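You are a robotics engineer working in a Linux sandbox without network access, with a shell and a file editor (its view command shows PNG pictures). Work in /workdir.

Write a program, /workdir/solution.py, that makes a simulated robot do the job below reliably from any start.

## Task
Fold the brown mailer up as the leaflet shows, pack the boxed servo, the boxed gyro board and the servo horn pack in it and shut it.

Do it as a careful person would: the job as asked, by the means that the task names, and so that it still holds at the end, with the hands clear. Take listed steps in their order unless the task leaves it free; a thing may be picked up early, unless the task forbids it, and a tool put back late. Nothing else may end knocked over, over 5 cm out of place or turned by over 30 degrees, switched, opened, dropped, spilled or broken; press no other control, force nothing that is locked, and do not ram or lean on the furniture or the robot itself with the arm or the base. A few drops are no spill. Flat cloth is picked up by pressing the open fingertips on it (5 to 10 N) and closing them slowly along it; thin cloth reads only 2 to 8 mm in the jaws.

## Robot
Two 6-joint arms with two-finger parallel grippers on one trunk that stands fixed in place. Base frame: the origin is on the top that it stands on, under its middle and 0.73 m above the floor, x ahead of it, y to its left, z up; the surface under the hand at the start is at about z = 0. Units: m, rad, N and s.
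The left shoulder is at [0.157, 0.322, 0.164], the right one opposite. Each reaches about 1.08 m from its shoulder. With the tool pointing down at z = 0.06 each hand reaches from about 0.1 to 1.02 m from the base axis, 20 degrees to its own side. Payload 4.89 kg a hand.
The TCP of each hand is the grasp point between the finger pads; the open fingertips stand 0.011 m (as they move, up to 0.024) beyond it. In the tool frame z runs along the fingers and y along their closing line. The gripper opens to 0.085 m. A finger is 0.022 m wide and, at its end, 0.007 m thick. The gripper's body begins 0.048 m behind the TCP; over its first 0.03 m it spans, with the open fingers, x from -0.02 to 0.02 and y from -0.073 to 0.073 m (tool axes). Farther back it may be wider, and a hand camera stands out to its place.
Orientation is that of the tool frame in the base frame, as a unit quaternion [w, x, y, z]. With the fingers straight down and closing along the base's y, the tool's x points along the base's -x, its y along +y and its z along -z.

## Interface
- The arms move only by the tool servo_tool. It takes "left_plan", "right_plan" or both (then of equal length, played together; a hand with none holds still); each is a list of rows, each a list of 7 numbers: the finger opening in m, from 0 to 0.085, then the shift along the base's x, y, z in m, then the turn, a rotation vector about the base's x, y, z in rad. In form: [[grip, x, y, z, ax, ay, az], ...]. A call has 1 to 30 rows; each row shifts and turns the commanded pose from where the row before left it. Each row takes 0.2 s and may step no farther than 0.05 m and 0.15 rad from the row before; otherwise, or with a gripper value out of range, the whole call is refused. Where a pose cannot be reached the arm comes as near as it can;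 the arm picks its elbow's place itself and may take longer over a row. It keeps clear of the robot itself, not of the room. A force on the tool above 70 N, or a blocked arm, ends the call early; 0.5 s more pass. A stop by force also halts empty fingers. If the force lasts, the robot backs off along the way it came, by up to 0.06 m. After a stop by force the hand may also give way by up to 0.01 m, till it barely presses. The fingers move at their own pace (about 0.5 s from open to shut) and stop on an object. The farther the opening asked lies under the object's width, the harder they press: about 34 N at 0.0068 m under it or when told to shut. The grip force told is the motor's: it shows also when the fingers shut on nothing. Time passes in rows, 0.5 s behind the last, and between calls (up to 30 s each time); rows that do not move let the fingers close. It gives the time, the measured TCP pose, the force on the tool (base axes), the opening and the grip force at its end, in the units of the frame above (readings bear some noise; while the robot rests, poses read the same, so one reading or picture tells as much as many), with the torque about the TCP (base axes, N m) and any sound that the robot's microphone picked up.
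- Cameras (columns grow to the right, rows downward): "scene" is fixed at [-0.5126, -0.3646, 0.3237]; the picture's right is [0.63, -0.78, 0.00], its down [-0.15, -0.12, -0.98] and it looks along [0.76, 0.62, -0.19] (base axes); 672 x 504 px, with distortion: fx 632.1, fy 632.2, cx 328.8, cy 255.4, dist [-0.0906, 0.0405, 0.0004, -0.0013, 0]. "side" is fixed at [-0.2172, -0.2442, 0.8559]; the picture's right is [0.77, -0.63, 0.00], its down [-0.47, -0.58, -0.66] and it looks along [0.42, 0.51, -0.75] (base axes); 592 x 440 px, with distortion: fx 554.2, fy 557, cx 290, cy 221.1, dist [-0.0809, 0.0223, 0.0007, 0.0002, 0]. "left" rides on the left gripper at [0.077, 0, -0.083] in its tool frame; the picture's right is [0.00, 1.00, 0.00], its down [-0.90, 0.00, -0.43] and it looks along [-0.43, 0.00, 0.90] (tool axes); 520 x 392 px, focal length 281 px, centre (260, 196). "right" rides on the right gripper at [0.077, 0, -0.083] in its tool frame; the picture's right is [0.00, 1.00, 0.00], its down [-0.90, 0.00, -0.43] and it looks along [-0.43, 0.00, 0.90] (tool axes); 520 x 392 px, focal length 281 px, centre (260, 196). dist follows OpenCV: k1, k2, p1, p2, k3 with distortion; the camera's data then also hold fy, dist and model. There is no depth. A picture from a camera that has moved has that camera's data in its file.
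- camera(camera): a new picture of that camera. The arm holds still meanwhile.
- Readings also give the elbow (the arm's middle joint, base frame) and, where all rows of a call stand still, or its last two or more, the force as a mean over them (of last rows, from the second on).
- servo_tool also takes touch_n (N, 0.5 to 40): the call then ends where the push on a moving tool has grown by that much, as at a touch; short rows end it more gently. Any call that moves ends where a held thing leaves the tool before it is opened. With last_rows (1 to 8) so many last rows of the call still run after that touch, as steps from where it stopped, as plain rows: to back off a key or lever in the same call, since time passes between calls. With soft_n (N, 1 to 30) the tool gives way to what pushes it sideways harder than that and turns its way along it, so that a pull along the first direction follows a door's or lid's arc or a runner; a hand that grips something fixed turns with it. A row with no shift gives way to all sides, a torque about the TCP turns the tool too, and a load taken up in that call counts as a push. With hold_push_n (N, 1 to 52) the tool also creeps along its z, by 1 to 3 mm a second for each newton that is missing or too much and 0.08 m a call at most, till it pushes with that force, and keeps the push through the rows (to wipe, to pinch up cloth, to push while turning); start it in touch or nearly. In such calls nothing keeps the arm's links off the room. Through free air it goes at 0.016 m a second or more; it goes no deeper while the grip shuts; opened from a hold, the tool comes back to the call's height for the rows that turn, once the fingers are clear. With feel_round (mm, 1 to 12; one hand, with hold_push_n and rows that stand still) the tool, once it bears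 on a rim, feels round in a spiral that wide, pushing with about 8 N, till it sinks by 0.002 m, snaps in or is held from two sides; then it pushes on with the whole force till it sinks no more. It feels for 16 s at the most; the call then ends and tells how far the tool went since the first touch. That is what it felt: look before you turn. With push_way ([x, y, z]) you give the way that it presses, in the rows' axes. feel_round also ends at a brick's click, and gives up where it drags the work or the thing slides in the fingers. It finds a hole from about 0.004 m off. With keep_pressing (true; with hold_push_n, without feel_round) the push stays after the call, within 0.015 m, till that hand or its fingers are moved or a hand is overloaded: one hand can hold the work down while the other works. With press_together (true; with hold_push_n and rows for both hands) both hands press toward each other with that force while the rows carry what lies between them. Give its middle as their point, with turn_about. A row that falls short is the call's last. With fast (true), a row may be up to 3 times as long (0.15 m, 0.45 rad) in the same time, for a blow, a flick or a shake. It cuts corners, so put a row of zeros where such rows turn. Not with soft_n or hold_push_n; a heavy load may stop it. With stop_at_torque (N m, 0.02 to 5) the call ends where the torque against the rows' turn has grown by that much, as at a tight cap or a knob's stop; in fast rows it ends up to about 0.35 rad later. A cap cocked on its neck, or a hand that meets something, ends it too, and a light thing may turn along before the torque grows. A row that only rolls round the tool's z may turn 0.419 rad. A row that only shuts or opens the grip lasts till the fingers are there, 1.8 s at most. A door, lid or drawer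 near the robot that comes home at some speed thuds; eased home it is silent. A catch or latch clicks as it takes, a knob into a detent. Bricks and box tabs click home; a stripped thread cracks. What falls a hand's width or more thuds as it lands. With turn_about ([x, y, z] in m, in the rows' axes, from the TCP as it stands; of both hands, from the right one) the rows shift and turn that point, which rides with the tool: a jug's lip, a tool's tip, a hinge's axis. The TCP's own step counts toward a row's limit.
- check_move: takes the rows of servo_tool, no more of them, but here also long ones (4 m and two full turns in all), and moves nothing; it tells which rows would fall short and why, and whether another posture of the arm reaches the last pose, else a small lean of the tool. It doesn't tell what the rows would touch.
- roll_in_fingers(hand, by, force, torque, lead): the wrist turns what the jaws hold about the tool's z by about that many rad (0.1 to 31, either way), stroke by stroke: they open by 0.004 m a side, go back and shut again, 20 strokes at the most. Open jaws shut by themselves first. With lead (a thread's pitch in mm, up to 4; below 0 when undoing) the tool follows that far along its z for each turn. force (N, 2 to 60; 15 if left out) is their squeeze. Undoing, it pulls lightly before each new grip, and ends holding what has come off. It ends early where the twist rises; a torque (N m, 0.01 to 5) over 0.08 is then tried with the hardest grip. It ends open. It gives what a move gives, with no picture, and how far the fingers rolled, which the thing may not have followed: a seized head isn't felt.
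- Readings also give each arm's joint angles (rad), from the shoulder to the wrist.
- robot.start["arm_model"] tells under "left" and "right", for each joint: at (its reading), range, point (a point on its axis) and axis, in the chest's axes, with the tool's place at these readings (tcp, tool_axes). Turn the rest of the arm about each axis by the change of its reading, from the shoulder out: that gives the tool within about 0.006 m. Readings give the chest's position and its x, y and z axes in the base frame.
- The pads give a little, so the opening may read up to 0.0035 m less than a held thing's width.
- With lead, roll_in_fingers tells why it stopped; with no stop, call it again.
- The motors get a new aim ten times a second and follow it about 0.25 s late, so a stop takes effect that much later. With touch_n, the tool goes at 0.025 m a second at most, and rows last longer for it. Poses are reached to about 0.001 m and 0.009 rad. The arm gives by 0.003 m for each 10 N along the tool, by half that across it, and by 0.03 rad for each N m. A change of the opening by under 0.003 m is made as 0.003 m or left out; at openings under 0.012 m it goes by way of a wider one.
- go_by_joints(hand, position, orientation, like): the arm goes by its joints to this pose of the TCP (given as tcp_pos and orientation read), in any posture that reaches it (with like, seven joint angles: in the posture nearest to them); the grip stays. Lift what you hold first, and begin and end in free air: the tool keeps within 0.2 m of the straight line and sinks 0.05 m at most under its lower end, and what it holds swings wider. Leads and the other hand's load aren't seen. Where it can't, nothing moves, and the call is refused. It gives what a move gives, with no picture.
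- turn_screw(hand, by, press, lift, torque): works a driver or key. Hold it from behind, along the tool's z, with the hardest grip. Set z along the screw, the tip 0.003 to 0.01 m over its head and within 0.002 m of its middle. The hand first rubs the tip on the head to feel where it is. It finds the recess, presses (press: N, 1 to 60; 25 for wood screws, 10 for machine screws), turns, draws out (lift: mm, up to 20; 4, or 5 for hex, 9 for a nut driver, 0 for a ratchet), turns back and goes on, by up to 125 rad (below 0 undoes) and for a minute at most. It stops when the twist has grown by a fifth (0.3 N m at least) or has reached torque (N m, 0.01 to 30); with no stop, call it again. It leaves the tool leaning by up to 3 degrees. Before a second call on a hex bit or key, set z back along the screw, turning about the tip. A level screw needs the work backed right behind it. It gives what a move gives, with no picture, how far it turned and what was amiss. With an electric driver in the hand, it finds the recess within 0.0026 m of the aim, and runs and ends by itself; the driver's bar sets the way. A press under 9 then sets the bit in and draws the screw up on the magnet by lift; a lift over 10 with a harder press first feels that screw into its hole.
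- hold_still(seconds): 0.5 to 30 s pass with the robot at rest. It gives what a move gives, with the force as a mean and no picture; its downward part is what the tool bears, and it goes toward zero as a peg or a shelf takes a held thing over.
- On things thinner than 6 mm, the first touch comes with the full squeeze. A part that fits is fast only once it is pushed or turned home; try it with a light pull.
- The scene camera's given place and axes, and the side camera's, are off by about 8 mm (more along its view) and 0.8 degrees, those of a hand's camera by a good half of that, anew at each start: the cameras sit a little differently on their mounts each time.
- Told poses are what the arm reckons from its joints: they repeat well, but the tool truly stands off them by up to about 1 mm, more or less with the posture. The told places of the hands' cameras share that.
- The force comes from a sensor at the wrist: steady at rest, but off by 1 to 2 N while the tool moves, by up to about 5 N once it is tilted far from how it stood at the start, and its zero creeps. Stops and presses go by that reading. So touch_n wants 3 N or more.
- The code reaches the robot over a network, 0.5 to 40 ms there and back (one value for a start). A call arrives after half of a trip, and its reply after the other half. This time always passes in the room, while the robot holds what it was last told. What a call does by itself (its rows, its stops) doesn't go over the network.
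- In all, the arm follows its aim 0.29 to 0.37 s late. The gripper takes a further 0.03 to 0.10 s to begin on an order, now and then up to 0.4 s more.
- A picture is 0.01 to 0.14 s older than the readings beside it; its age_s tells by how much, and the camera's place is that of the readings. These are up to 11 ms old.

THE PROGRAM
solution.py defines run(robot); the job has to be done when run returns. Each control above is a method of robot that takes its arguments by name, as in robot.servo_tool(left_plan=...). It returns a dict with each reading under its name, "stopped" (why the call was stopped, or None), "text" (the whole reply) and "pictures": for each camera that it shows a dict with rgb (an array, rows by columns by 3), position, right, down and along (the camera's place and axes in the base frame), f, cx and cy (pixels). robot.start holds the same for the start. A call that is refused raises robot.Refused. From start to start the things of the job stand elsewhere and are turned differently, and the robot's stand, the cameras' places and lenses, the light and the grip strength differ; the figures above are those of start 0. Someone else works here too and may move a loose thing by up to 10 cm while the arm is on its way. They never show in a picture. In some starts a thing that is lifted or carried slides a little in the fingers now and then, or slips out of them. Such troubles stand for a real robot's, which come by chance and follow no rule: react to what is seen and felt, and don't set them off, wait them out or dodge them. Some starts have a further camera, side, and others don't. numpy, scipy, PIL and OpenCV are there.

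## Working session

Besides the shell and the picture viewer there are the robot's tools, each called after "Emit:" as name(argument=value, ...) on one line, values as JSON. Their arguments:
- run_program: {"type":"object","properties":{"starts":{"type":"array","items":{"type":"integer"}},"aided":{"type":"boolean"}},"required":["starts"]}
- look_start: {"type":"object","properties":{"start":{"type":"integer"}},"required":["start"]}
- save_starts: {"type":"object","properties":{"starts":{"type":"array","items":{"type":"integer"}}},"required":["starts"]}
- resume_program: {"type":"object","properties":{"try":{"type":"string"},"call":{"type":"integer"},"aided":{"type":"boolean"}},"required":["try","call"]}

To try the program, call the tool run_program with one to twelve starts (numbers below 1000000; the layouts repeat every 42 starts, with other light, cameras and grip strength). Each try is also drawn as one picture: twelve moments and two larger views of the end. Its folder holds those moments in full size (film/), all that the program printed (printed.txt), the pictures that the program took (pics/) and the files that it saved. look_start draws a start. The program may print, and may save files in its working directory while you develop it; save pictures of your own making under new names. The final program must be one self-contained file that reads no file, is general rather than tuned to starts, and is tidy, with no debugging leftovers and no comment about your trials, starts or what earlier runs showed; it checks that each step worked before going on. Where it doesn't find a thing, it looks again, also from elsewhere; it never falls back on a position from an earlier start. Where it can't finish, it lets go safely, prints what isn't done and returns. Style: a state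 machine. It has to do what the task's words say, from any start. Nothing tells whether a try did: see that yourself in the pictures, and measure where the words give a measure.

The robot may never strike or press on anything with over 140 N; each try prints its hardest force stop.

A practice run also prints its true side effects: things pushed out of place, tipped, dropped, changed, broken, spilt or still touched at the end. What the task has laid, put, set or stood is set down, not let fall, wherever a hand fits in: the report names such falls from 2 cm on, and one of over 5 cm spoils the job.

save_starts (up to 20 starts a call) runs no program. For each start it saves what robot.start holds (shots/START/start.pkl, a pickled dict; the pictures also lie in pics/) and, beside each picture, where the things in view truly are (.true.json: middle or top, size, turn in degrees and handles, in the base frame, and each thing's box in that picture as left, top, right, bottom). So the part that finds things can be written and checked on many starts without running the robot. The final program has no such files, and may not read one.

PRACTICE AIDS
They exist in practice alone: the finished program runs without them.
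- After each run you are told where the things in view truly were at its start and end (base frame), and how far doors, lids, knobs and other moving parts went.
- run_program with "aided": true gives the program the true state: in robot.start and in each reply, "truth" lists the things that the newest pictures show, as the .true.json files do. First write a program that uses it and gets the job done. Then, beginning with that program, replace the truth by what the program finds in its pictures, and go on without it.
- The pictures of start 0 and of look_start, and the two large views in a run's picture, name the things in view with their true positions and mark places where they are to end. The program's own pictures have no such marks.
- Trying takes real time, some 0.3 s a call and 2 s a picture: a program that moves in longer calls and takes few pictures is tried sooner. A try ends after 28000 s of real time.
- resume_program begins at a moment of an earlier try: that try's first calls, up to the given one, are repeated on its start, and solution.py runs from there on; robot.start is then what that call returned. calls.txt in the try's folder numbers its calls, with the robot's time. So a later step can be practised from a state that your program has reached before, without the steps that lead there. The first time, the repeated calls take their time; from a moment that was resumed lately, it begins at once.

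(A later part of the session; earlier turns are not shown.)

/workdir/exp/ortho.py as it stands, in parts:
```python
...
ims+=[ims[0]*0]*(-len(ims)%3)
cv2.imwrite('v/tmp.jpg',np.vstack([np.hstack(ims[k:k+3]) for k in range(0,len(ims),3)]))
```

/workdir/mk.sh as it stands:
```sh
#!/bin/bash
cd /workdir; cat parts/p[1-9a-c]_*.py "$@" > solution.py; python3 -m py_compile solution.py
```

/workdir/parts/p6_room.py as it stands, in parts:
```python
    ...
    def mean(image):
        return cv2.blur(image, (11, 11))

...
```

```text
truly, at the start (base frame, m): brown mailer middle [0.108, 0.179, 0.002], turned -103.0 degrees; boxed servo middle [0.301, 0.443, 0.01], turned 165.0 degrees; brown mailer inside top [0.111, 0.178, 0.003], turned -103.0 degrees; boxed gyro board middle [0.111, -0.19, 0.009], turned 70.0 degrees; servo horn pack middle [0.379, -0.02, 0.009], turned 176.0 degrees; door lever middle [0.772, 0.761, 0.291], turned to -0.0 degrees (shut 0.0, open 40.0); mailer leaflet middle [0.566, 0.185, 0.133], turned -79.0 degrees; light switch rocker middle [0.734, 0.35, 0.463], turned to 7.0 degrees (shut -7.0, open 7.0); brown mailer tuck flap middle [0.358, 0.121, 0.002], turned to -0.0 degrees (shut 90.0, open 0.0); brown mailer right lid wing middle [0.254, 0.037, 0.002], turned to 0.0 degrees (shut 90.0, open 0.0); brown mailer lid middle [0.277, 0.139, 0.002], turned to -0.0 degrees (shut 90.0, open 0.0); brown mailer left lid wing middle [0.302, 0.242, 0.002], turned to 0.0 degrees (shut 90.0, open 0.0)
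truly, at the end (base frame, m): brown mailer middle [0.362, 0.0, 0.002], turned -105.0 degrees; boxed servo middle [0.345, -0.05, 0.013], turned -15.0 degrees; brown mailer inside top [0.366, -0.001, 0.003], turned -105.0 degrees; boxed gyro board middle [0.373, 0.05, 0.012], turned 164.0 degrees; servo horn pack middle [0.359, 0.004, 0.012], turned -15.0 degrees; light switch rocker middle [0.734, 0.35, 0.463], turned to 7.0 degrees (shut -7.0, open 7.0)
truly, parts that move: door lever turns from 0 (shut) to 40 (open) degrees: -0 at the start, -0 to -0 on the way, -0 at the end; light switch rocker turns from -7 (shut) to 7 (open) degrees: 7 at the start, 7 to 7 on the way, 7 at the end; brown mailer tuck flap turns from 90 (shut) to 0 (open) degrees: -0 at the start, -0 to 114.9 on the way, 88.1 at the end; brown mailer right lid wing turns from 90 (shut) to 0 (open) degrees: 0 at the start, 0 to 156.8 on the way, 92.3 at the end; brown mailer lid turns from 90 (shut) to 0 (open) degrees: -0 at the start, -11.1 to 91.5 on the way, 91.5 at the end; brown mailer left lid wing turns from 90 (shut) to 0 (open) degrees: 0 at the start, 0 to 159.1 on the way, 93.6 at the end; brown mailer right back ear turns from 90 (shut) to 0 (open) degrees: 0 at the start, -46.9 to 155.9 on the way, 89.5 at the end; brown mailer back wall turns from 90 (shut) to 0 (open) degrees: -0 at the start, -0.1 to 153.3 on the way, 90.9 at the end
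search
place_blank
place_blank
place_blank
raise_front
raise_back
press_back
fold_ear left back
fold_ear left front
fold_ear right back
fold_ear right front
lift_side right
right_back right
roll_side right
lift_side left
roll_side left
pack boxed servo
pack boxed gyro board
pack servo horn pack
fold_wing left
fold_wing right
bend_flap
shut_lid
The mailer is packed and shut.

start 196: the program ran to its end; ended at 1738 s after 629 calls; force stops 0; side effects: none; picture: runs/068_start196/film.png
truly, at the start (base frame, m): brown mailer middle [0.074, 0.165, 0.002], turned -110.0 degrees; boxed servo middle [0.322, 0.292, 0.01], turned 30.0 degrees; brown mailer inside top [0.078, 0.164, 0.003], turned -110.0 degrees; boxed gyro board middle [0.349, -0.055, 0.009], turned -130.0 degrees; servo horn pack middle [0.309, -0.183, 0.009], turned -83.0 degrees; mailer leaflet middle [0.585, 0.152, 0.133], turned -92.0 degrees; brown mailer tuck flap middle [0.317, 0.079, 0.002], turned to -0.0 degrees (shut 90.0, open 0.0); brown mailer left lid wing middle [0.274, 0.206, 0.002], turned to 0.0 degrees (shut 90.0, open 0.0); brown mailer left inner wall middle [0.139, 0.348, 0.002], turned to 0.0 degrees (shut 90.0, open 0.0); brown mailer left back ear middle [0.194, 0.244, 0.002], turned to 0.0 degrees (shut 90.0, open 0.0); brown mailer lid middle [0.239, 0.107, 0.002], turned to -0.0 degrees (shut 90.0, open 0.0); brown mailer left wall top middle [0.128, 0.316, 0.002], turned to 0.0 degrees (shut 90.0, open 0.0); brown mailer right lid wing middle [0.204, 0.007, 0.002], turned to 0.0 degrees (shut 90.0, open 0.0); brown mailer left outer wall middle [0.116, 0.283, 0.002], turned to -0.0 degrees (shut 90.0, open 0.0); brown mailer back wall middle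 [0.157, 0.135, 0.002], turned to -0.0 degrees (shut 90.0, open 0.0)
truly, at the end (base frame, m): brown mailer middle [0.321, 0.0, 0.002], turned -75.0 degrees; boxed servo middle [0.331, -0.048, 0.013], turned -166.0 degrees; brown mailer inside top [0.325, 0.001, 0.003], turned -75.0 degrees; boxed gyro board middle [0.306, 0.048, 0.012], turned 12.0 degrees; servo horn pack middle [0.318, 0.001, 0.012], turned 15.0 degrees
truly, parts that move: brown mailer tuck flap turns from 90 (shut) to 0 (open) degrees: -0 at the start, -0 to 116.7 on the way, 88.2 at the end; brown mailer left lid wing turns from 90 (shut) to 0 (open) degrees: 0 at the start, -11 to 165.9 on the way, 94.4 at the end; brown mailer left inner wall turns from 90 (shut) to 0 (open) degrees: 0 at the start, 0 to 107.7 on the way, 86.6 at the end; brown mailer left back ear turns from 90 (shut) to 0 (open) degrees: 0 at the start, -36.4 to 155.2 on the way, 89.5 at the end; brown mailer lid turns from 90 (shut) to 0 (open) degrees: -0 at the start, -11.3 to 91.4 on the way, 91.4 at the end; brown mailer left wall top turns from 90 (shut) to 0 (open) degrees: 0 at the start, 0 to 98.4 on the way, 92.7 at the end; brown mailer right lid wing turns from 90 (shut) to 0 (open) degrees: 0 at the start, 0 to 159.8 on the way, 94.3 at the end; brown mailer left outer wall turns from 90 (shut) to 0 (open) degrees: -0 at the start, -0 to 90.4 on the way, 89.6 at the end
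search
place_blank
place_blank
place_blank
place_blank
raise_front
raise_back
raise_back
press_back
fold_ear right back
fold_ear right front
fold_ear left back
fold_ear left front
lift_side right
right_back right
roll_side right
lift_side left
roll_side left
roll_side left
pack boxed servo
pack boxed gyro board
pack servo horn pack
fold_wing left
fold_wing right
bend_flap
shut_lid
The mailer is packed and shut.

start 200: the program ran to its end; ended at 2974 s after 1009 calls; force stops 0; side effects: none; picture: runs/068_start200/film.png
truly, at the start (base frame, m): brown mailer middle [0.013, 0.213, 0.002], turned -81.0 degrees; boxed servo middle [0.261, 0.444, 0.01], turned -115.0 degrees; brown mailer inside top [0.017, 0.214, 0.003], turned -81.0 degrees; boxed gyro board middle [0.294, 0.072, 0.009], turned 2.0 degrees; servo horn pack middle [0.222, -0.069, 0.009], turned 97.0 degrees; mailer leaflet middle [0.461, 0.086, 0.133], turned -89.0 degrees; light switch rocker middle [0.684, 0.4, 0.463], turned to 7.0 degrees (shut -7.0, open 7.0); brown mailer tuck flap middle [0.267, 0.256, 0.002], turned to -0.0 degrees (shut 90.0, open 0.0); brown mailer right lid wing middle [0.203, 0.138, 0.002], turned to 0.0 degrees (shut 90.0, open 0.0); brown mailer left lid wing middle [0.168, 0.346, 0.002], turned to 0.0 degrees (shut 90.0, open 0.0)
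truly, at the end (base frame, m): brown mailer middle [0.44, -0.322, 0.002], turned 120.0 degrees; boxed servo middle [0.418, -0.276, 0.013], turned 29.0 degrees; brown mailer inside top [0.437, -0.324, 0.003], turned 120.0 degrees; boxed gyro board middle [0.467, -0.361, 0.012], turned 26.0 degrees; servo horn pack middle [0.443, -0.321, 0.012], turned -150.0 degrees; light switch rocker middle [0.684, 0.4, 0.463], turned to 7.0 degrees (shut -7.0, open 7.0)
truly, parts that move: light switch rocker turns from -7 (shut) to 7 (open) degrees: 7 at the start, 7 to 7 on the way, 7 at the end; brown mailer tuck flap turns from 90 (shut) to 0 (open) degrees: -0 at the start, -0 to 114.4 on the way, 88.2 at the end; brown mailer right lid wing turns from 90 (shut) to 0 (open) degrees: 0 at the start, 0 to 158 on the way, 94 at the end; brown mailer left lid wing turns from 90 (shut) to 0 (open) degrees: 0 at the start, 0 to 162.4 on the way, 91.6 at the end; brown mailer left inner wall turns from 90 (shut) to 0 (open) degrees: 0 at the start, -0.1 to 101.2 on the way, 95.1 at the end; brown mailer left wall top turns from 90 (shut) to 0 (open) degrees: 0 at the start, 0 to 87.6 on the way, 84.2 at the end; brown mailer right inner wall turns from 90 (shut) to 0 (open) degrees: 0 at the start, 0 to 103.1 on the way, 97.1 at the end; brown mailer right back ear turns from 90 (shut) to 0 (open) degrees: 0 at the start, -38 to 158.9 on the way, 89.7 at the end
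search
place_blank
place_blank
place_blank
place_blank
place_blank
place_blank
place_blank
place_blank
place_blank
raise_front
raise_back
raise_back
press_back
fold_ear left back
fold_ear right back
fold_ear right front
fold_ear left front
lift_side right
right_back right
right_back right
right_back right
roll_side right
lift_side left
roll_side left
pack boxed servo
pack boxed gyro board
pack servo horn pack
  there is no free way for the right hand
recover
pack servo horn pack
  there is no free way for the right hand
recover
shift_mailer
pack servo horn pack
  the servo horn pack cannot be moved
recover
shift_mailer
pack servo horn pack
  there is no free way for the right hand
recover
  there is no free way for the right hand
recover
  there is no free way for the right hand
recover
  there is no free way for the right hand
recover
  there is no free way for the right hand
recover
  there is no free way for the right hand
recover
shift_mailer
pack servo horn pack
pack servo horn pack
fold_wing left
fold_wing right
bend_flap
shut_lid
  the mailer is not where it was
recover
fold_wing left
shut_lid
  the mailer is not where it was
recover
fold_wing right
fold_wing left
shut_lid
  the mailer is not where it was
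recover
fold_wing left
shut_lid
The mailer is packed and shut.

start 202: the program ran to its end; ended at 1994 s after 692 calls; force stops 0; side effects: none; picture: runs/068_start202/film.png
truly, at the start (base frame, m): brown mailer middle [0.079, 0.163, 0.002], turned -77.0 degrees; boxed servo middle [0.235, 0.434, 0.01], turned 17.0 degrees; brown mailer inside top [0.083, 0.164, 0.003], turned -77.0 degrees; boxed gyro board middle [0.348, 0.008, 0.009], turned -145.0 degrees; servo horn pack middle [0.231, -0.141, 0.009], turned -134.0 degrees; door lever middle [0.772, 0.761, 0.291], turned to -0.0 degrees (shut 0.0, open 40.0); brown mailer right lid wing middle [0.273, 0.101, 0.002], turned to 0.0 degrees (shut 90.0, open 0.0); mailer leaflet middle [0.563, 0.236, 0.133], turned -75.0 degrees; brown mailer right back ear middle [0.19, 0.071, 0.002], turned to 0.0 degrees (shut 90.0, open 0.0); brown mailer tuck flap middle [0.329, 0.222, 0.002], turned to -0.0 degrees (shut 90.0, open 0.0); brown mailer lid middle [0.249, 0.203, 0.002], turned to -0.0 degrees (shut 90.0, open 0.0); brown mailer right inner wall middle [0.123, -0.026, 0.002], turned to 0.0 degrees (shut 90.0, open 0.0); brown mailer right wall top middle [0.116, 0.008, 0.002], turned to 0.0 degrees (shut 90.0, open 0.0); brown mailer back wall middle [0.165, 0.184, 0.002], turned to -0.0 degrees (shut 90.0, open 0.0); brown mailer right outer wall middle [0.108, 0.042, 0.002], turned to -0.0 degrees (shut 90.0, open 0.0)
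truly, at the end (base frame, m): brown mailer middle [0.361, -0.039, 0.002], turned -75.0 degrees; brown mailer inside top [0.364, -0.038, 0.003], turned -75.0 degrees; boxed gyro board middle [0.344, 0.009, 0.012], turned 13.0 degrees; servo horn pack middle [0.358, -0.039, 0.012], turned 16.0 degrees; light switch rocker middle [0.734, 0.35, 0.463], turned to 7.0 degrees (shut -7.0, open 7.0)
truly, parts that move: door lever turns from 0 (shut) to 40 (open) degrees: -0 at the start, -0 to -0 on the way, -0 at the end; brown mailer right lid wing turns from 90 (shut) to 0 (open) degrees: 0 at the start, 0 to 158.2 on the way, 93.1 at the end; brown mailer right back ear turns from 90 (shut) to 0 (open) degrees: 0 at the start, -56.7 to 154.6 on the way, 89.5 at the end; brown mailer tuck flap turns from 90 (shut) to 0 (open) degrees: -0 at the start, -0 to 113.6 on the way, 88.1 at the end; brown mailer lid turns from 90 (shut) to 0 (open) degrees: -0 at the start, -11.3 to 91.5 on the way, 91.5 at the end; brown mailer right inner wall turns from 90 (shut) to 0 (open) degrees: 0 at the start, 0 to 101 on the way, 88.6 at the end; brown mailer right wall top turns from 90 (shut) to 0 (open) degrees: 0 at the start, -0.1 to 91.6 on the way, 90.8 at the end; brown mailer back wall turns from 90 (shut) to 0 (open) degrees: -0 at the start, -0 to 156.1 on the way, 90.9 at the end
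search
place_blank
place_blank
place_blank
raise_front
raise_back
raise_back
press_back
  the mailer is not where it was
recover
press_back
fold_ear right back
fold_ear right front
fold_ear left back
  there is no free way for the right hand
recover
fold_ear left back
  there is no free way for the right hand
recover
shift_mailer
fold_ear left back
  there is no free way for the right hand
recover
shift_mailer
fold_ear left back
fold_ear left front
lift_side right
right_back right
roll_side right
lift_side left
roll_side left
pack boxed servo
pack boxed gyro board
pack servo horn pack
fold_wing right
fold_wing left
bend_flap
shut_lid
The mailer is packed and shut.

start 204: the program ran to its end; ended at 1794 s after 619 calls; force stops 0; side effects: none; picture: runs/068_start204/film.png
truly, at the start (base frame, m): brown mailer middle [0.011, 0.189, 0.002], turned -112.0 degrees; boxed servo middle [0.194, 0.359, 0.01], turned 155.0 degrees; brown mailer inside top [0.015, 0.188, 0.003], turned -112.0 degrees; boxed gyro board middle [0.111, -0.149, 0.009], turned 19.0 degrees; servo horn pack middle [0.328, 0.062, 0.009], turned 24.0 degrees; light switch rocker middle [0.684, 0.4, 0.463], turned to 7.0 degrees (shut -7.0, open 7.0); mailer leaflet middle [0.509, 0.313, 0.133], turned -96.0 degrees; brown mailer tuck flap middle [0.25, 0.094, 0.002], turned to -0.0 degrees (shut 90.0, open 0.0); brown mailer lid middle [0.173, 0.124, 0.002], turned to -0.0 degrees (shut 90.0, open 0.0); brown mailer left lid wing middle [0.213, 0.222, 0.002], turned to 0.0 degrees (shut 90.0, open 0.0); door lever middle [0.722, 0.811, 0.291], turned to -0.0 degrees (shut 0.0, open 40.0); brown mailer right lid wing middle [0.135, 0.027, 0.002], turned to 0.0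 degrees (shut 90.0, open 0.0)
truly, at the end (base frame, m): brown mailer middle [0.4, -0.12, 0.002], turned 105.0 degrees; boxed servo middle [0.392, -0.068, 0.013], turned -165.0 degrees; brown mailer inside top [0.396, -0.121, 0.003], turned 105.0 degrees; boxed gyro board middle [0.418, -0.17, 0.012], turned 15.0 degrees; servo horn pack middle [0.406, -0.122, 0.012], turned 14.0 degrees; light switch rocker middle [0.684, 0.4, 0.463], turned to 7.0 degrees (shut -7.0, open 7.0)
truly, parts that move: light switch rocker turns from -7 (shut) to 7 (open) degrees: 7 at the start, 7 to 7 on the way, 7 at the end; brown mailer tuck flap turns from 90 (shut) to 0 (open) degrees: -0 at the start, -0 to 116 on the way, 88.2 at the end; brown mailer lid turns from 90 (shut) to 0 (open) degrees: -0 at the start, -11.8 to 91.4 on the way, 91.3 at the end; brown mailer left lid wing turns from 90 (shut) to 0 (open) degrees: 0 at the start, 0 to 161.8 on the way, 95.6 at the end; door lever turns from 0 (shut) to 40 (open) degrees: -0 at the start, -0 to -0 on the way, -0 at the end; brown mailer right lid wing turns from 90 (shut) to 0 (open) degrees: 0 at the start, 0 to 161 on the way, 94.8 at the end; brown mailer left inner wall turns from 90 (shut) to 0 (open) degrees: 0 at the start, 0 to 100.8 on the way, 91.5 at the end; brown mailer back wall turns from 90 (shut) to 0 (open) degrees: -0 at the start, -0.1 to 152.8 on the way, 91.1 at the end
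search
place_blank
place_blank
place_blank
place_blank
place_blank
raise_front
raise_back
raise_back
press_back
fold_ear left back
fold_ear left front
fold_ear right back
fold_ear right front
lift_side left
right_back left
roll_side left
lift_side right
roll_side right
pack boxed servo
pack boxed gyro board
pack servo horn pack
fold_wing right
fold_wing left
bend_flap
shut_lid
The mailer is packed and shut.
```

```bash
cd /workdir; ls runs/068_start200 runs/068_start200/film; ls runs/068_start200/pics | wc -l; ls runs/068_start200/pics | tail -8; tail -5 runs/068_start200/calls.txt | cut -c1-300; grep -n -i "stop\|force" runs/068_start192/calls.txt | head
```

```text
runs/068_start200:
calls.txt
film
film.png
pics
printed.txt
solution.py

runs/068_start200/film:
00_0s.png
01_59s.png
02_151s.png
03_257s.png
04_406s.png
05_639s.png
06_1052s.png
07_1322s.png
08_1632s.png
09_2014s.png
10_2479s.png
11_2974s.png
382
979_left.json
979_left.png
990_right.json
990_right.png
992_right.json
992_right.png
995_right.json
995_right.png
1005 2958.0 s camera
1006 2962.3 s servo_tool
1007 2967.5 s servo_tool
1008 2967.5 s camera
1009 2973.6 s servo_tool
```

View /workdir/runs/068_start200/film.png

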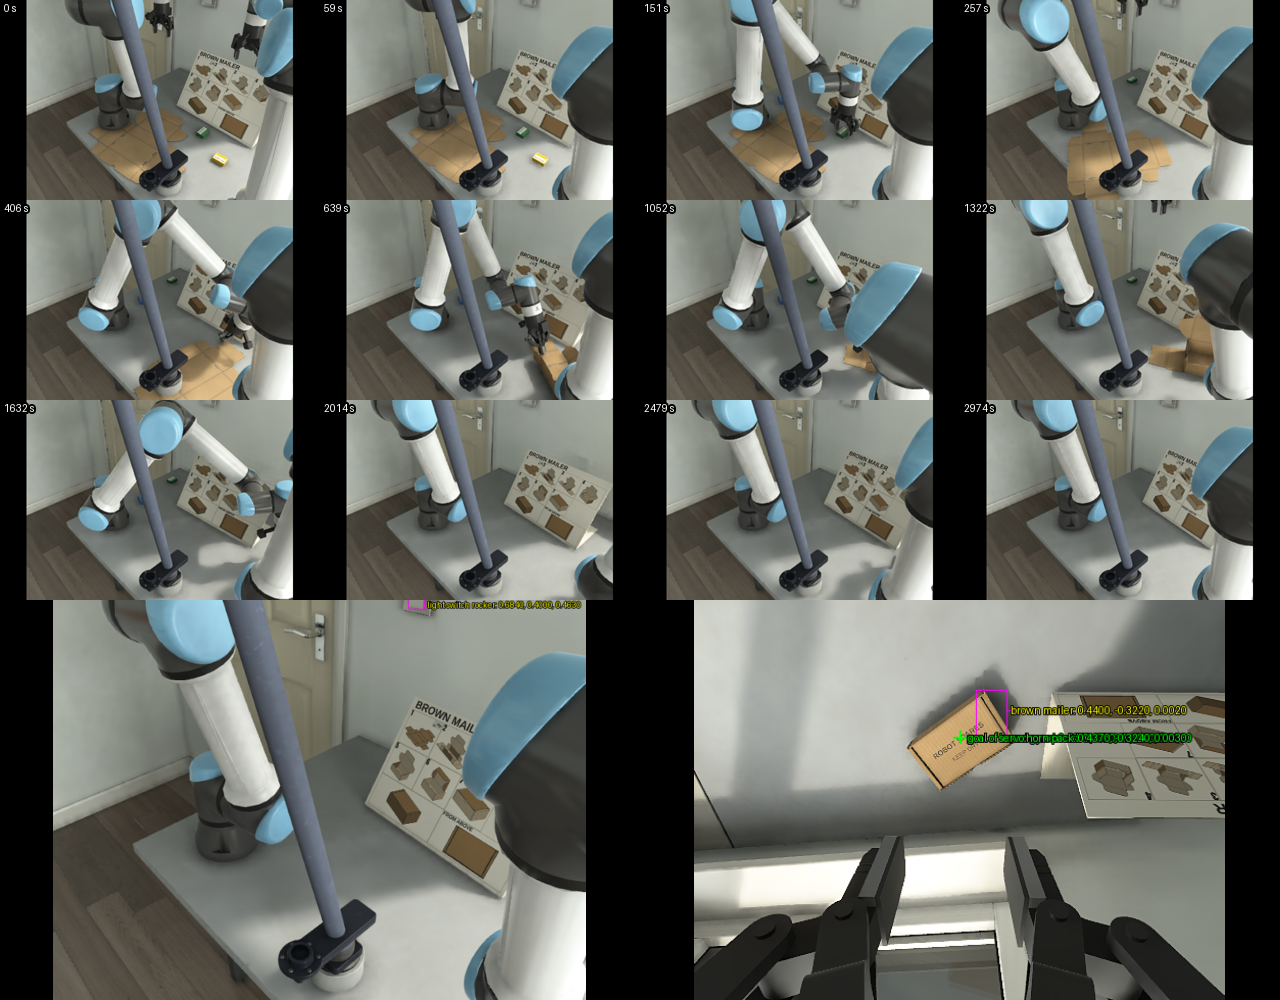

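```bash
cd /workdir && cat parts/p5_pictures.py | sed -n 1,95p; cat runs/068_start200/pics/995_right.json
```

```text
# ---------------------------------------------------------------- pictures

SIGHT_LINE = unit([-0.24, 0, 0.97])
FIELD_OF_VIEW = np.array([0.88, 0.66])
CARD_WARMTH, CARD_GREEN, GREEN_WEIGHT = 0.48, 0.05, 6.0
MOUNT_SPREAD = np.array([0.0035, 0.0035, 0.007, 0.006, 0.006, 0.007])


def camera_pose(pose):
    return pose[0] + pose[1] @ CAMERA_PLACE, pose[1] @ CAMERA_AXES


def unblocked(eye, points, shapes):
    """Which points can be seen from the eye past all the balls."""
    centres = (shapes[:, :3] - eye).astype(np.float32)
    apart = np.linalg.norm(centres, axis=1) > shapes[:, 3] + 0.025
    centres, radii = centres[apart], shapes[apart, 3] + 0.003
    far = np.linalg.norm(points - eye, axis=1, keepdims=True).astype(np.float32)
    toward = ((points - eye) / far).astype(np.float32) @ centres.T
    along = np.clip(toward, 0, far)
    return np.all(along * (along - 2 * toward) > (radii ** 2 - (centres ** 2).sum(1)).astype(np.float32), axis=1)


def in_view(camera, points, shapes):
    seen = (points - camera[0]) @ camera[1]
    return np.all(np.abs(seen[:, :2]) < FIELD_OF_VIEW * seen[:, 2:], axis=1) & unblocked(camera[0], points, shapes)


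def view_poses(target, distance, slants):
    """TCP poses that aim the hand's camera at a target, from each (tilt, bearing) in degrees."""
    for tilt, bearing in slants:
        back = np.cos(tilt * DEG) * UP + np.sin(tilt * DEG) * heading(bearing * DEG)
        for side in range(0, 360, 20):
            upright = tool_axes(side * DEG)
            axis = np.cross(upright @ SIGHT_LINE, -back)
            axes = turn(axis / np.sinc(np.arcsin(np.linalg.norm(axis)) / np.pi)) @ upright
            yield target + distance * back - axes @ CAMERA_PLACE, axes


class Picture:
    """A hand camera's picture, with the parts that the robot itself hides."""

    def __init__(self, hand, data, shapes):
        self.hand = hand
        self.rgb = np.asarray(data["rgb"])
        self.told = np.array(data["position"]), np.column_stack([data["right"], data["down"], data["along"]])
        self.focal, self.middle = data["f"], np.array([data["cx"], data["cy"]]) - 0.5
        self.mount(np.zeros(6))
        self.shade = np.log(cv2.GaussianBlur(self.rgb.astype(np.float32), (0, 0), 0.7) + 6)
        self.grey = self.shade.mean(2)
        rows, columns = self.rgb.shape[:2]
        self.pixels = np.dstack(np.meshgrid(np.arange(columns), np.arange(rows))).astype(np.float32)
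        coarse = self.eye + 2 * self.rays(self.pixels[2::4, 2::4])
        clear = unblocked(self.eye, coarse.reshape(-1, 3), shapes).reshape(coarse.shape[:2]).astype(np.uint8)
        self.clear = cv2.erode(cv2.resize(clear, (columns, rows), interpolation=cv2.INTER_NEAREST), np.ones((9, 9)))

    def mount(self, error):
        """Sets how far the camera sits off its told place and axes."""
        self.eye, self.axes = self.told[0] + self.told[1] @ error[:3], self.told[1] @ turn(error[3:])

    def balance(self, grey):
        """Sets how warm and how green each pixel is beside the table's grey."""
        red, green, blue = np.moveaxis(self.shade - grey, 2, 0)
        self.warm, self.green = np.float32(red - blue), np.float32(green - (red + blue) / 2)
        self.card = (self.warm + GREEN_WEIGHT * self.green) / (CARD_WARMTH + GREEN_WEIGHT * CARD_GREEN)
        self.votes = np.clip(4 * self.card - 2, -1, 1) * self.clear

    def project(self, points):
        seen = (np.asarray(points) - self.eye) @ self.axes
        return np.where(seen[..., 2:] > 0.02, self.middle + self.focal * seen[..., :2] / seen[..., 2:], -999.0)

    def rays(self, pixels):
        flat = (np.asarray(pixels, float) - self.middle) / self.focal
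        return np.concatenate([flat, np.ones_like(flat[..., :1])], -1) @ self.axes.T

    def ground(self, pixels, height=0.0):
        rays = self.rays(pixels)
        return self.eye + rays * (height - self.eye[2]) / np.minimum(rays[..., 2:], -1e-3)

    def shows(self, pixels):
        return sample(self.clear, pixels, cv2.INTER_NEAREST) > 0


def sample(image, pixels, way=cv2.INTER_LINEAR):
    """The image's values at an array of pixels; zero beyond its rim."""
    pixels = np.asarray(pixels, np.float32)
    rows = pixels.reshape(-1, pixels.shape[-2] if pixels.ndim > 2 else 1, 2)
    values = cv2.remap(image, rows, None, way, borderMode=cv2.BORDER_CONSTANT)
    return values.reshape(pixels.shape[:-1] + image.shape[2:])
{"position": [0.4999, -0.6193, 0.4483], "right": [0.1891, -0.805, -0.5623], "down": [-0.8854, -0.3874, 0.2568], "along": [-0.4245, 0.4493, -0.7861], "f": 280.8, "cx": 260.0, "cy": 196.0, "age_s": 0.111}
```

```bash
cd /workdir && cat > exp/verify.py <<'E'
"""For each try of a batch: the last picture that sees three coloured parts close together, and the last picture."""
import sys, glob, json, cv2, numpy as np
def load(r):
    fs = sorted(glob.glob(r + '/pics/*_left.png') + glob.glob(r + '/pics/*_right.png'), key=lambda f: int(f.split('/')[-1].split('_')[0]))
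    return fs
def masks(im):
    h = cv2.cvtColor(cv2.GaussianBlur(im, (0, 0), 1), cv2.COLOR_BGR2HSV).astype(int); H, S, V = h[..., 0] * 2, h[..., 1], h[..., 2]
    return [((H > 40) & (H < 66) & (S > 150) & (V > 60)), ((H > 85) & (H < 165) & (S > 60) & (V > 20)), ((H > 205) & (H < 240) & (S > 110) & (V > 20))]
def blob(m):
    n, l, st, c = cv2.connectedComponentsWithStats(m.astype(np.uint8))
    if n < 2: return 0, np.zeros(2)
    k = 1 + st[1:, 4].argmax(); return st[k, 4], c[k]
def crop(im, c, w=80):
    x, y = int(np.clip(c[0], w, im.shape[1] - w)), int(np.clip(c[1], w, im.shape[0] - w))
    return cv2.resize(im[y - w:y + w, x - w:x + w], (240, 240), interpolation=cv2.INTER_CUBIC)
tiles = []
for r in sorted(glob.glob('runs/' + sys.argv[1] + '_*')):
    fs = load(r); pick = None
    for f in fs[::-1][:90]:
        im = cv2.imread(f); b = [blob(m) for m in masks(im)]
        if min(x[0] for x in b) > 110 and np.ptp([x[1] for x in b], axis=0).max() < 110:
            pick = crop(im, np.mean([x[1] for x in b], 0)); break
    if pick is None: pick = np.zeros((240, 240, 3), np.uint8)
    cv2.putText(pick, r.split('start')[1] + ' #' + f.split('/')[-1].split('_')[0], (3, 16), 0, 0.55, (0, 0, 255), 2)
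    im = cv2.imread(fs[-1]); h = cv2.cvtColor(im, cv2.COLOR_BGR2HSV).astype(int)
    m = (h[..., 0] * 2 > 15) & (h[..., 0] * 2 < 42) & (h[..., 1] > 85); m[:60] = m[290:] = False; m[:, :130] = m[:, 390:] = False
    tiles.append(np.hstack([pick, crop(im, blob(m)[1])]))
while len(tiles) % 3: tiles.append(np.zeros_like(tiles[0]))
cv2.imwrite('v/tmp.jpg', np.vstack([np.hstack(tiles[i:i + 3]) for i in range(0, len(tiles), 3)]))
E
OMP_NUM_THREADS=1 python3 exp/verify.py 068
```

```text
(no output)
```

View /workdir/v/tmp.jpg

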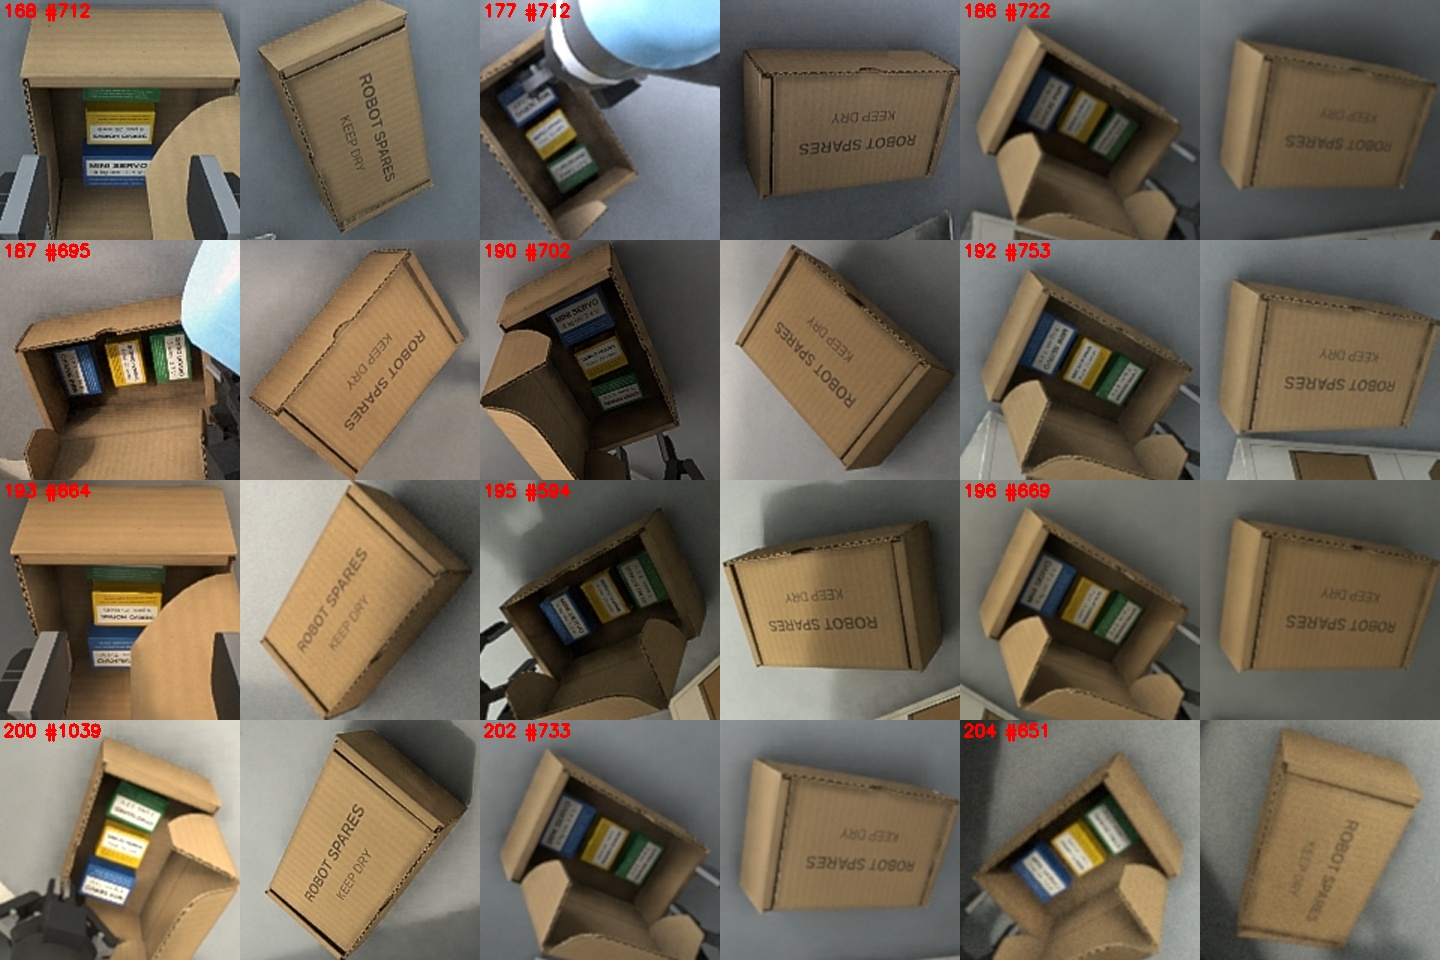

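```bash
cd /workdir && cp solution.py exp/solution_068.py && rm -rf exp/parts_068 && cp -r parts exp/parts_068 && echo 'TROUBLES = 40' > /tmp/many.py && ./mk.sh exp/aid.py /tmp/many.py && tail -3 solution.py
```

```text
    except Exception: print(traceback.format_exc()[-900:])
    job.flush(); print('calls', job.spy.n, 't', job.arms.reading['t'], 'cpu', round(time.process_time() - job.cpu))
TROUBLES = 40
```

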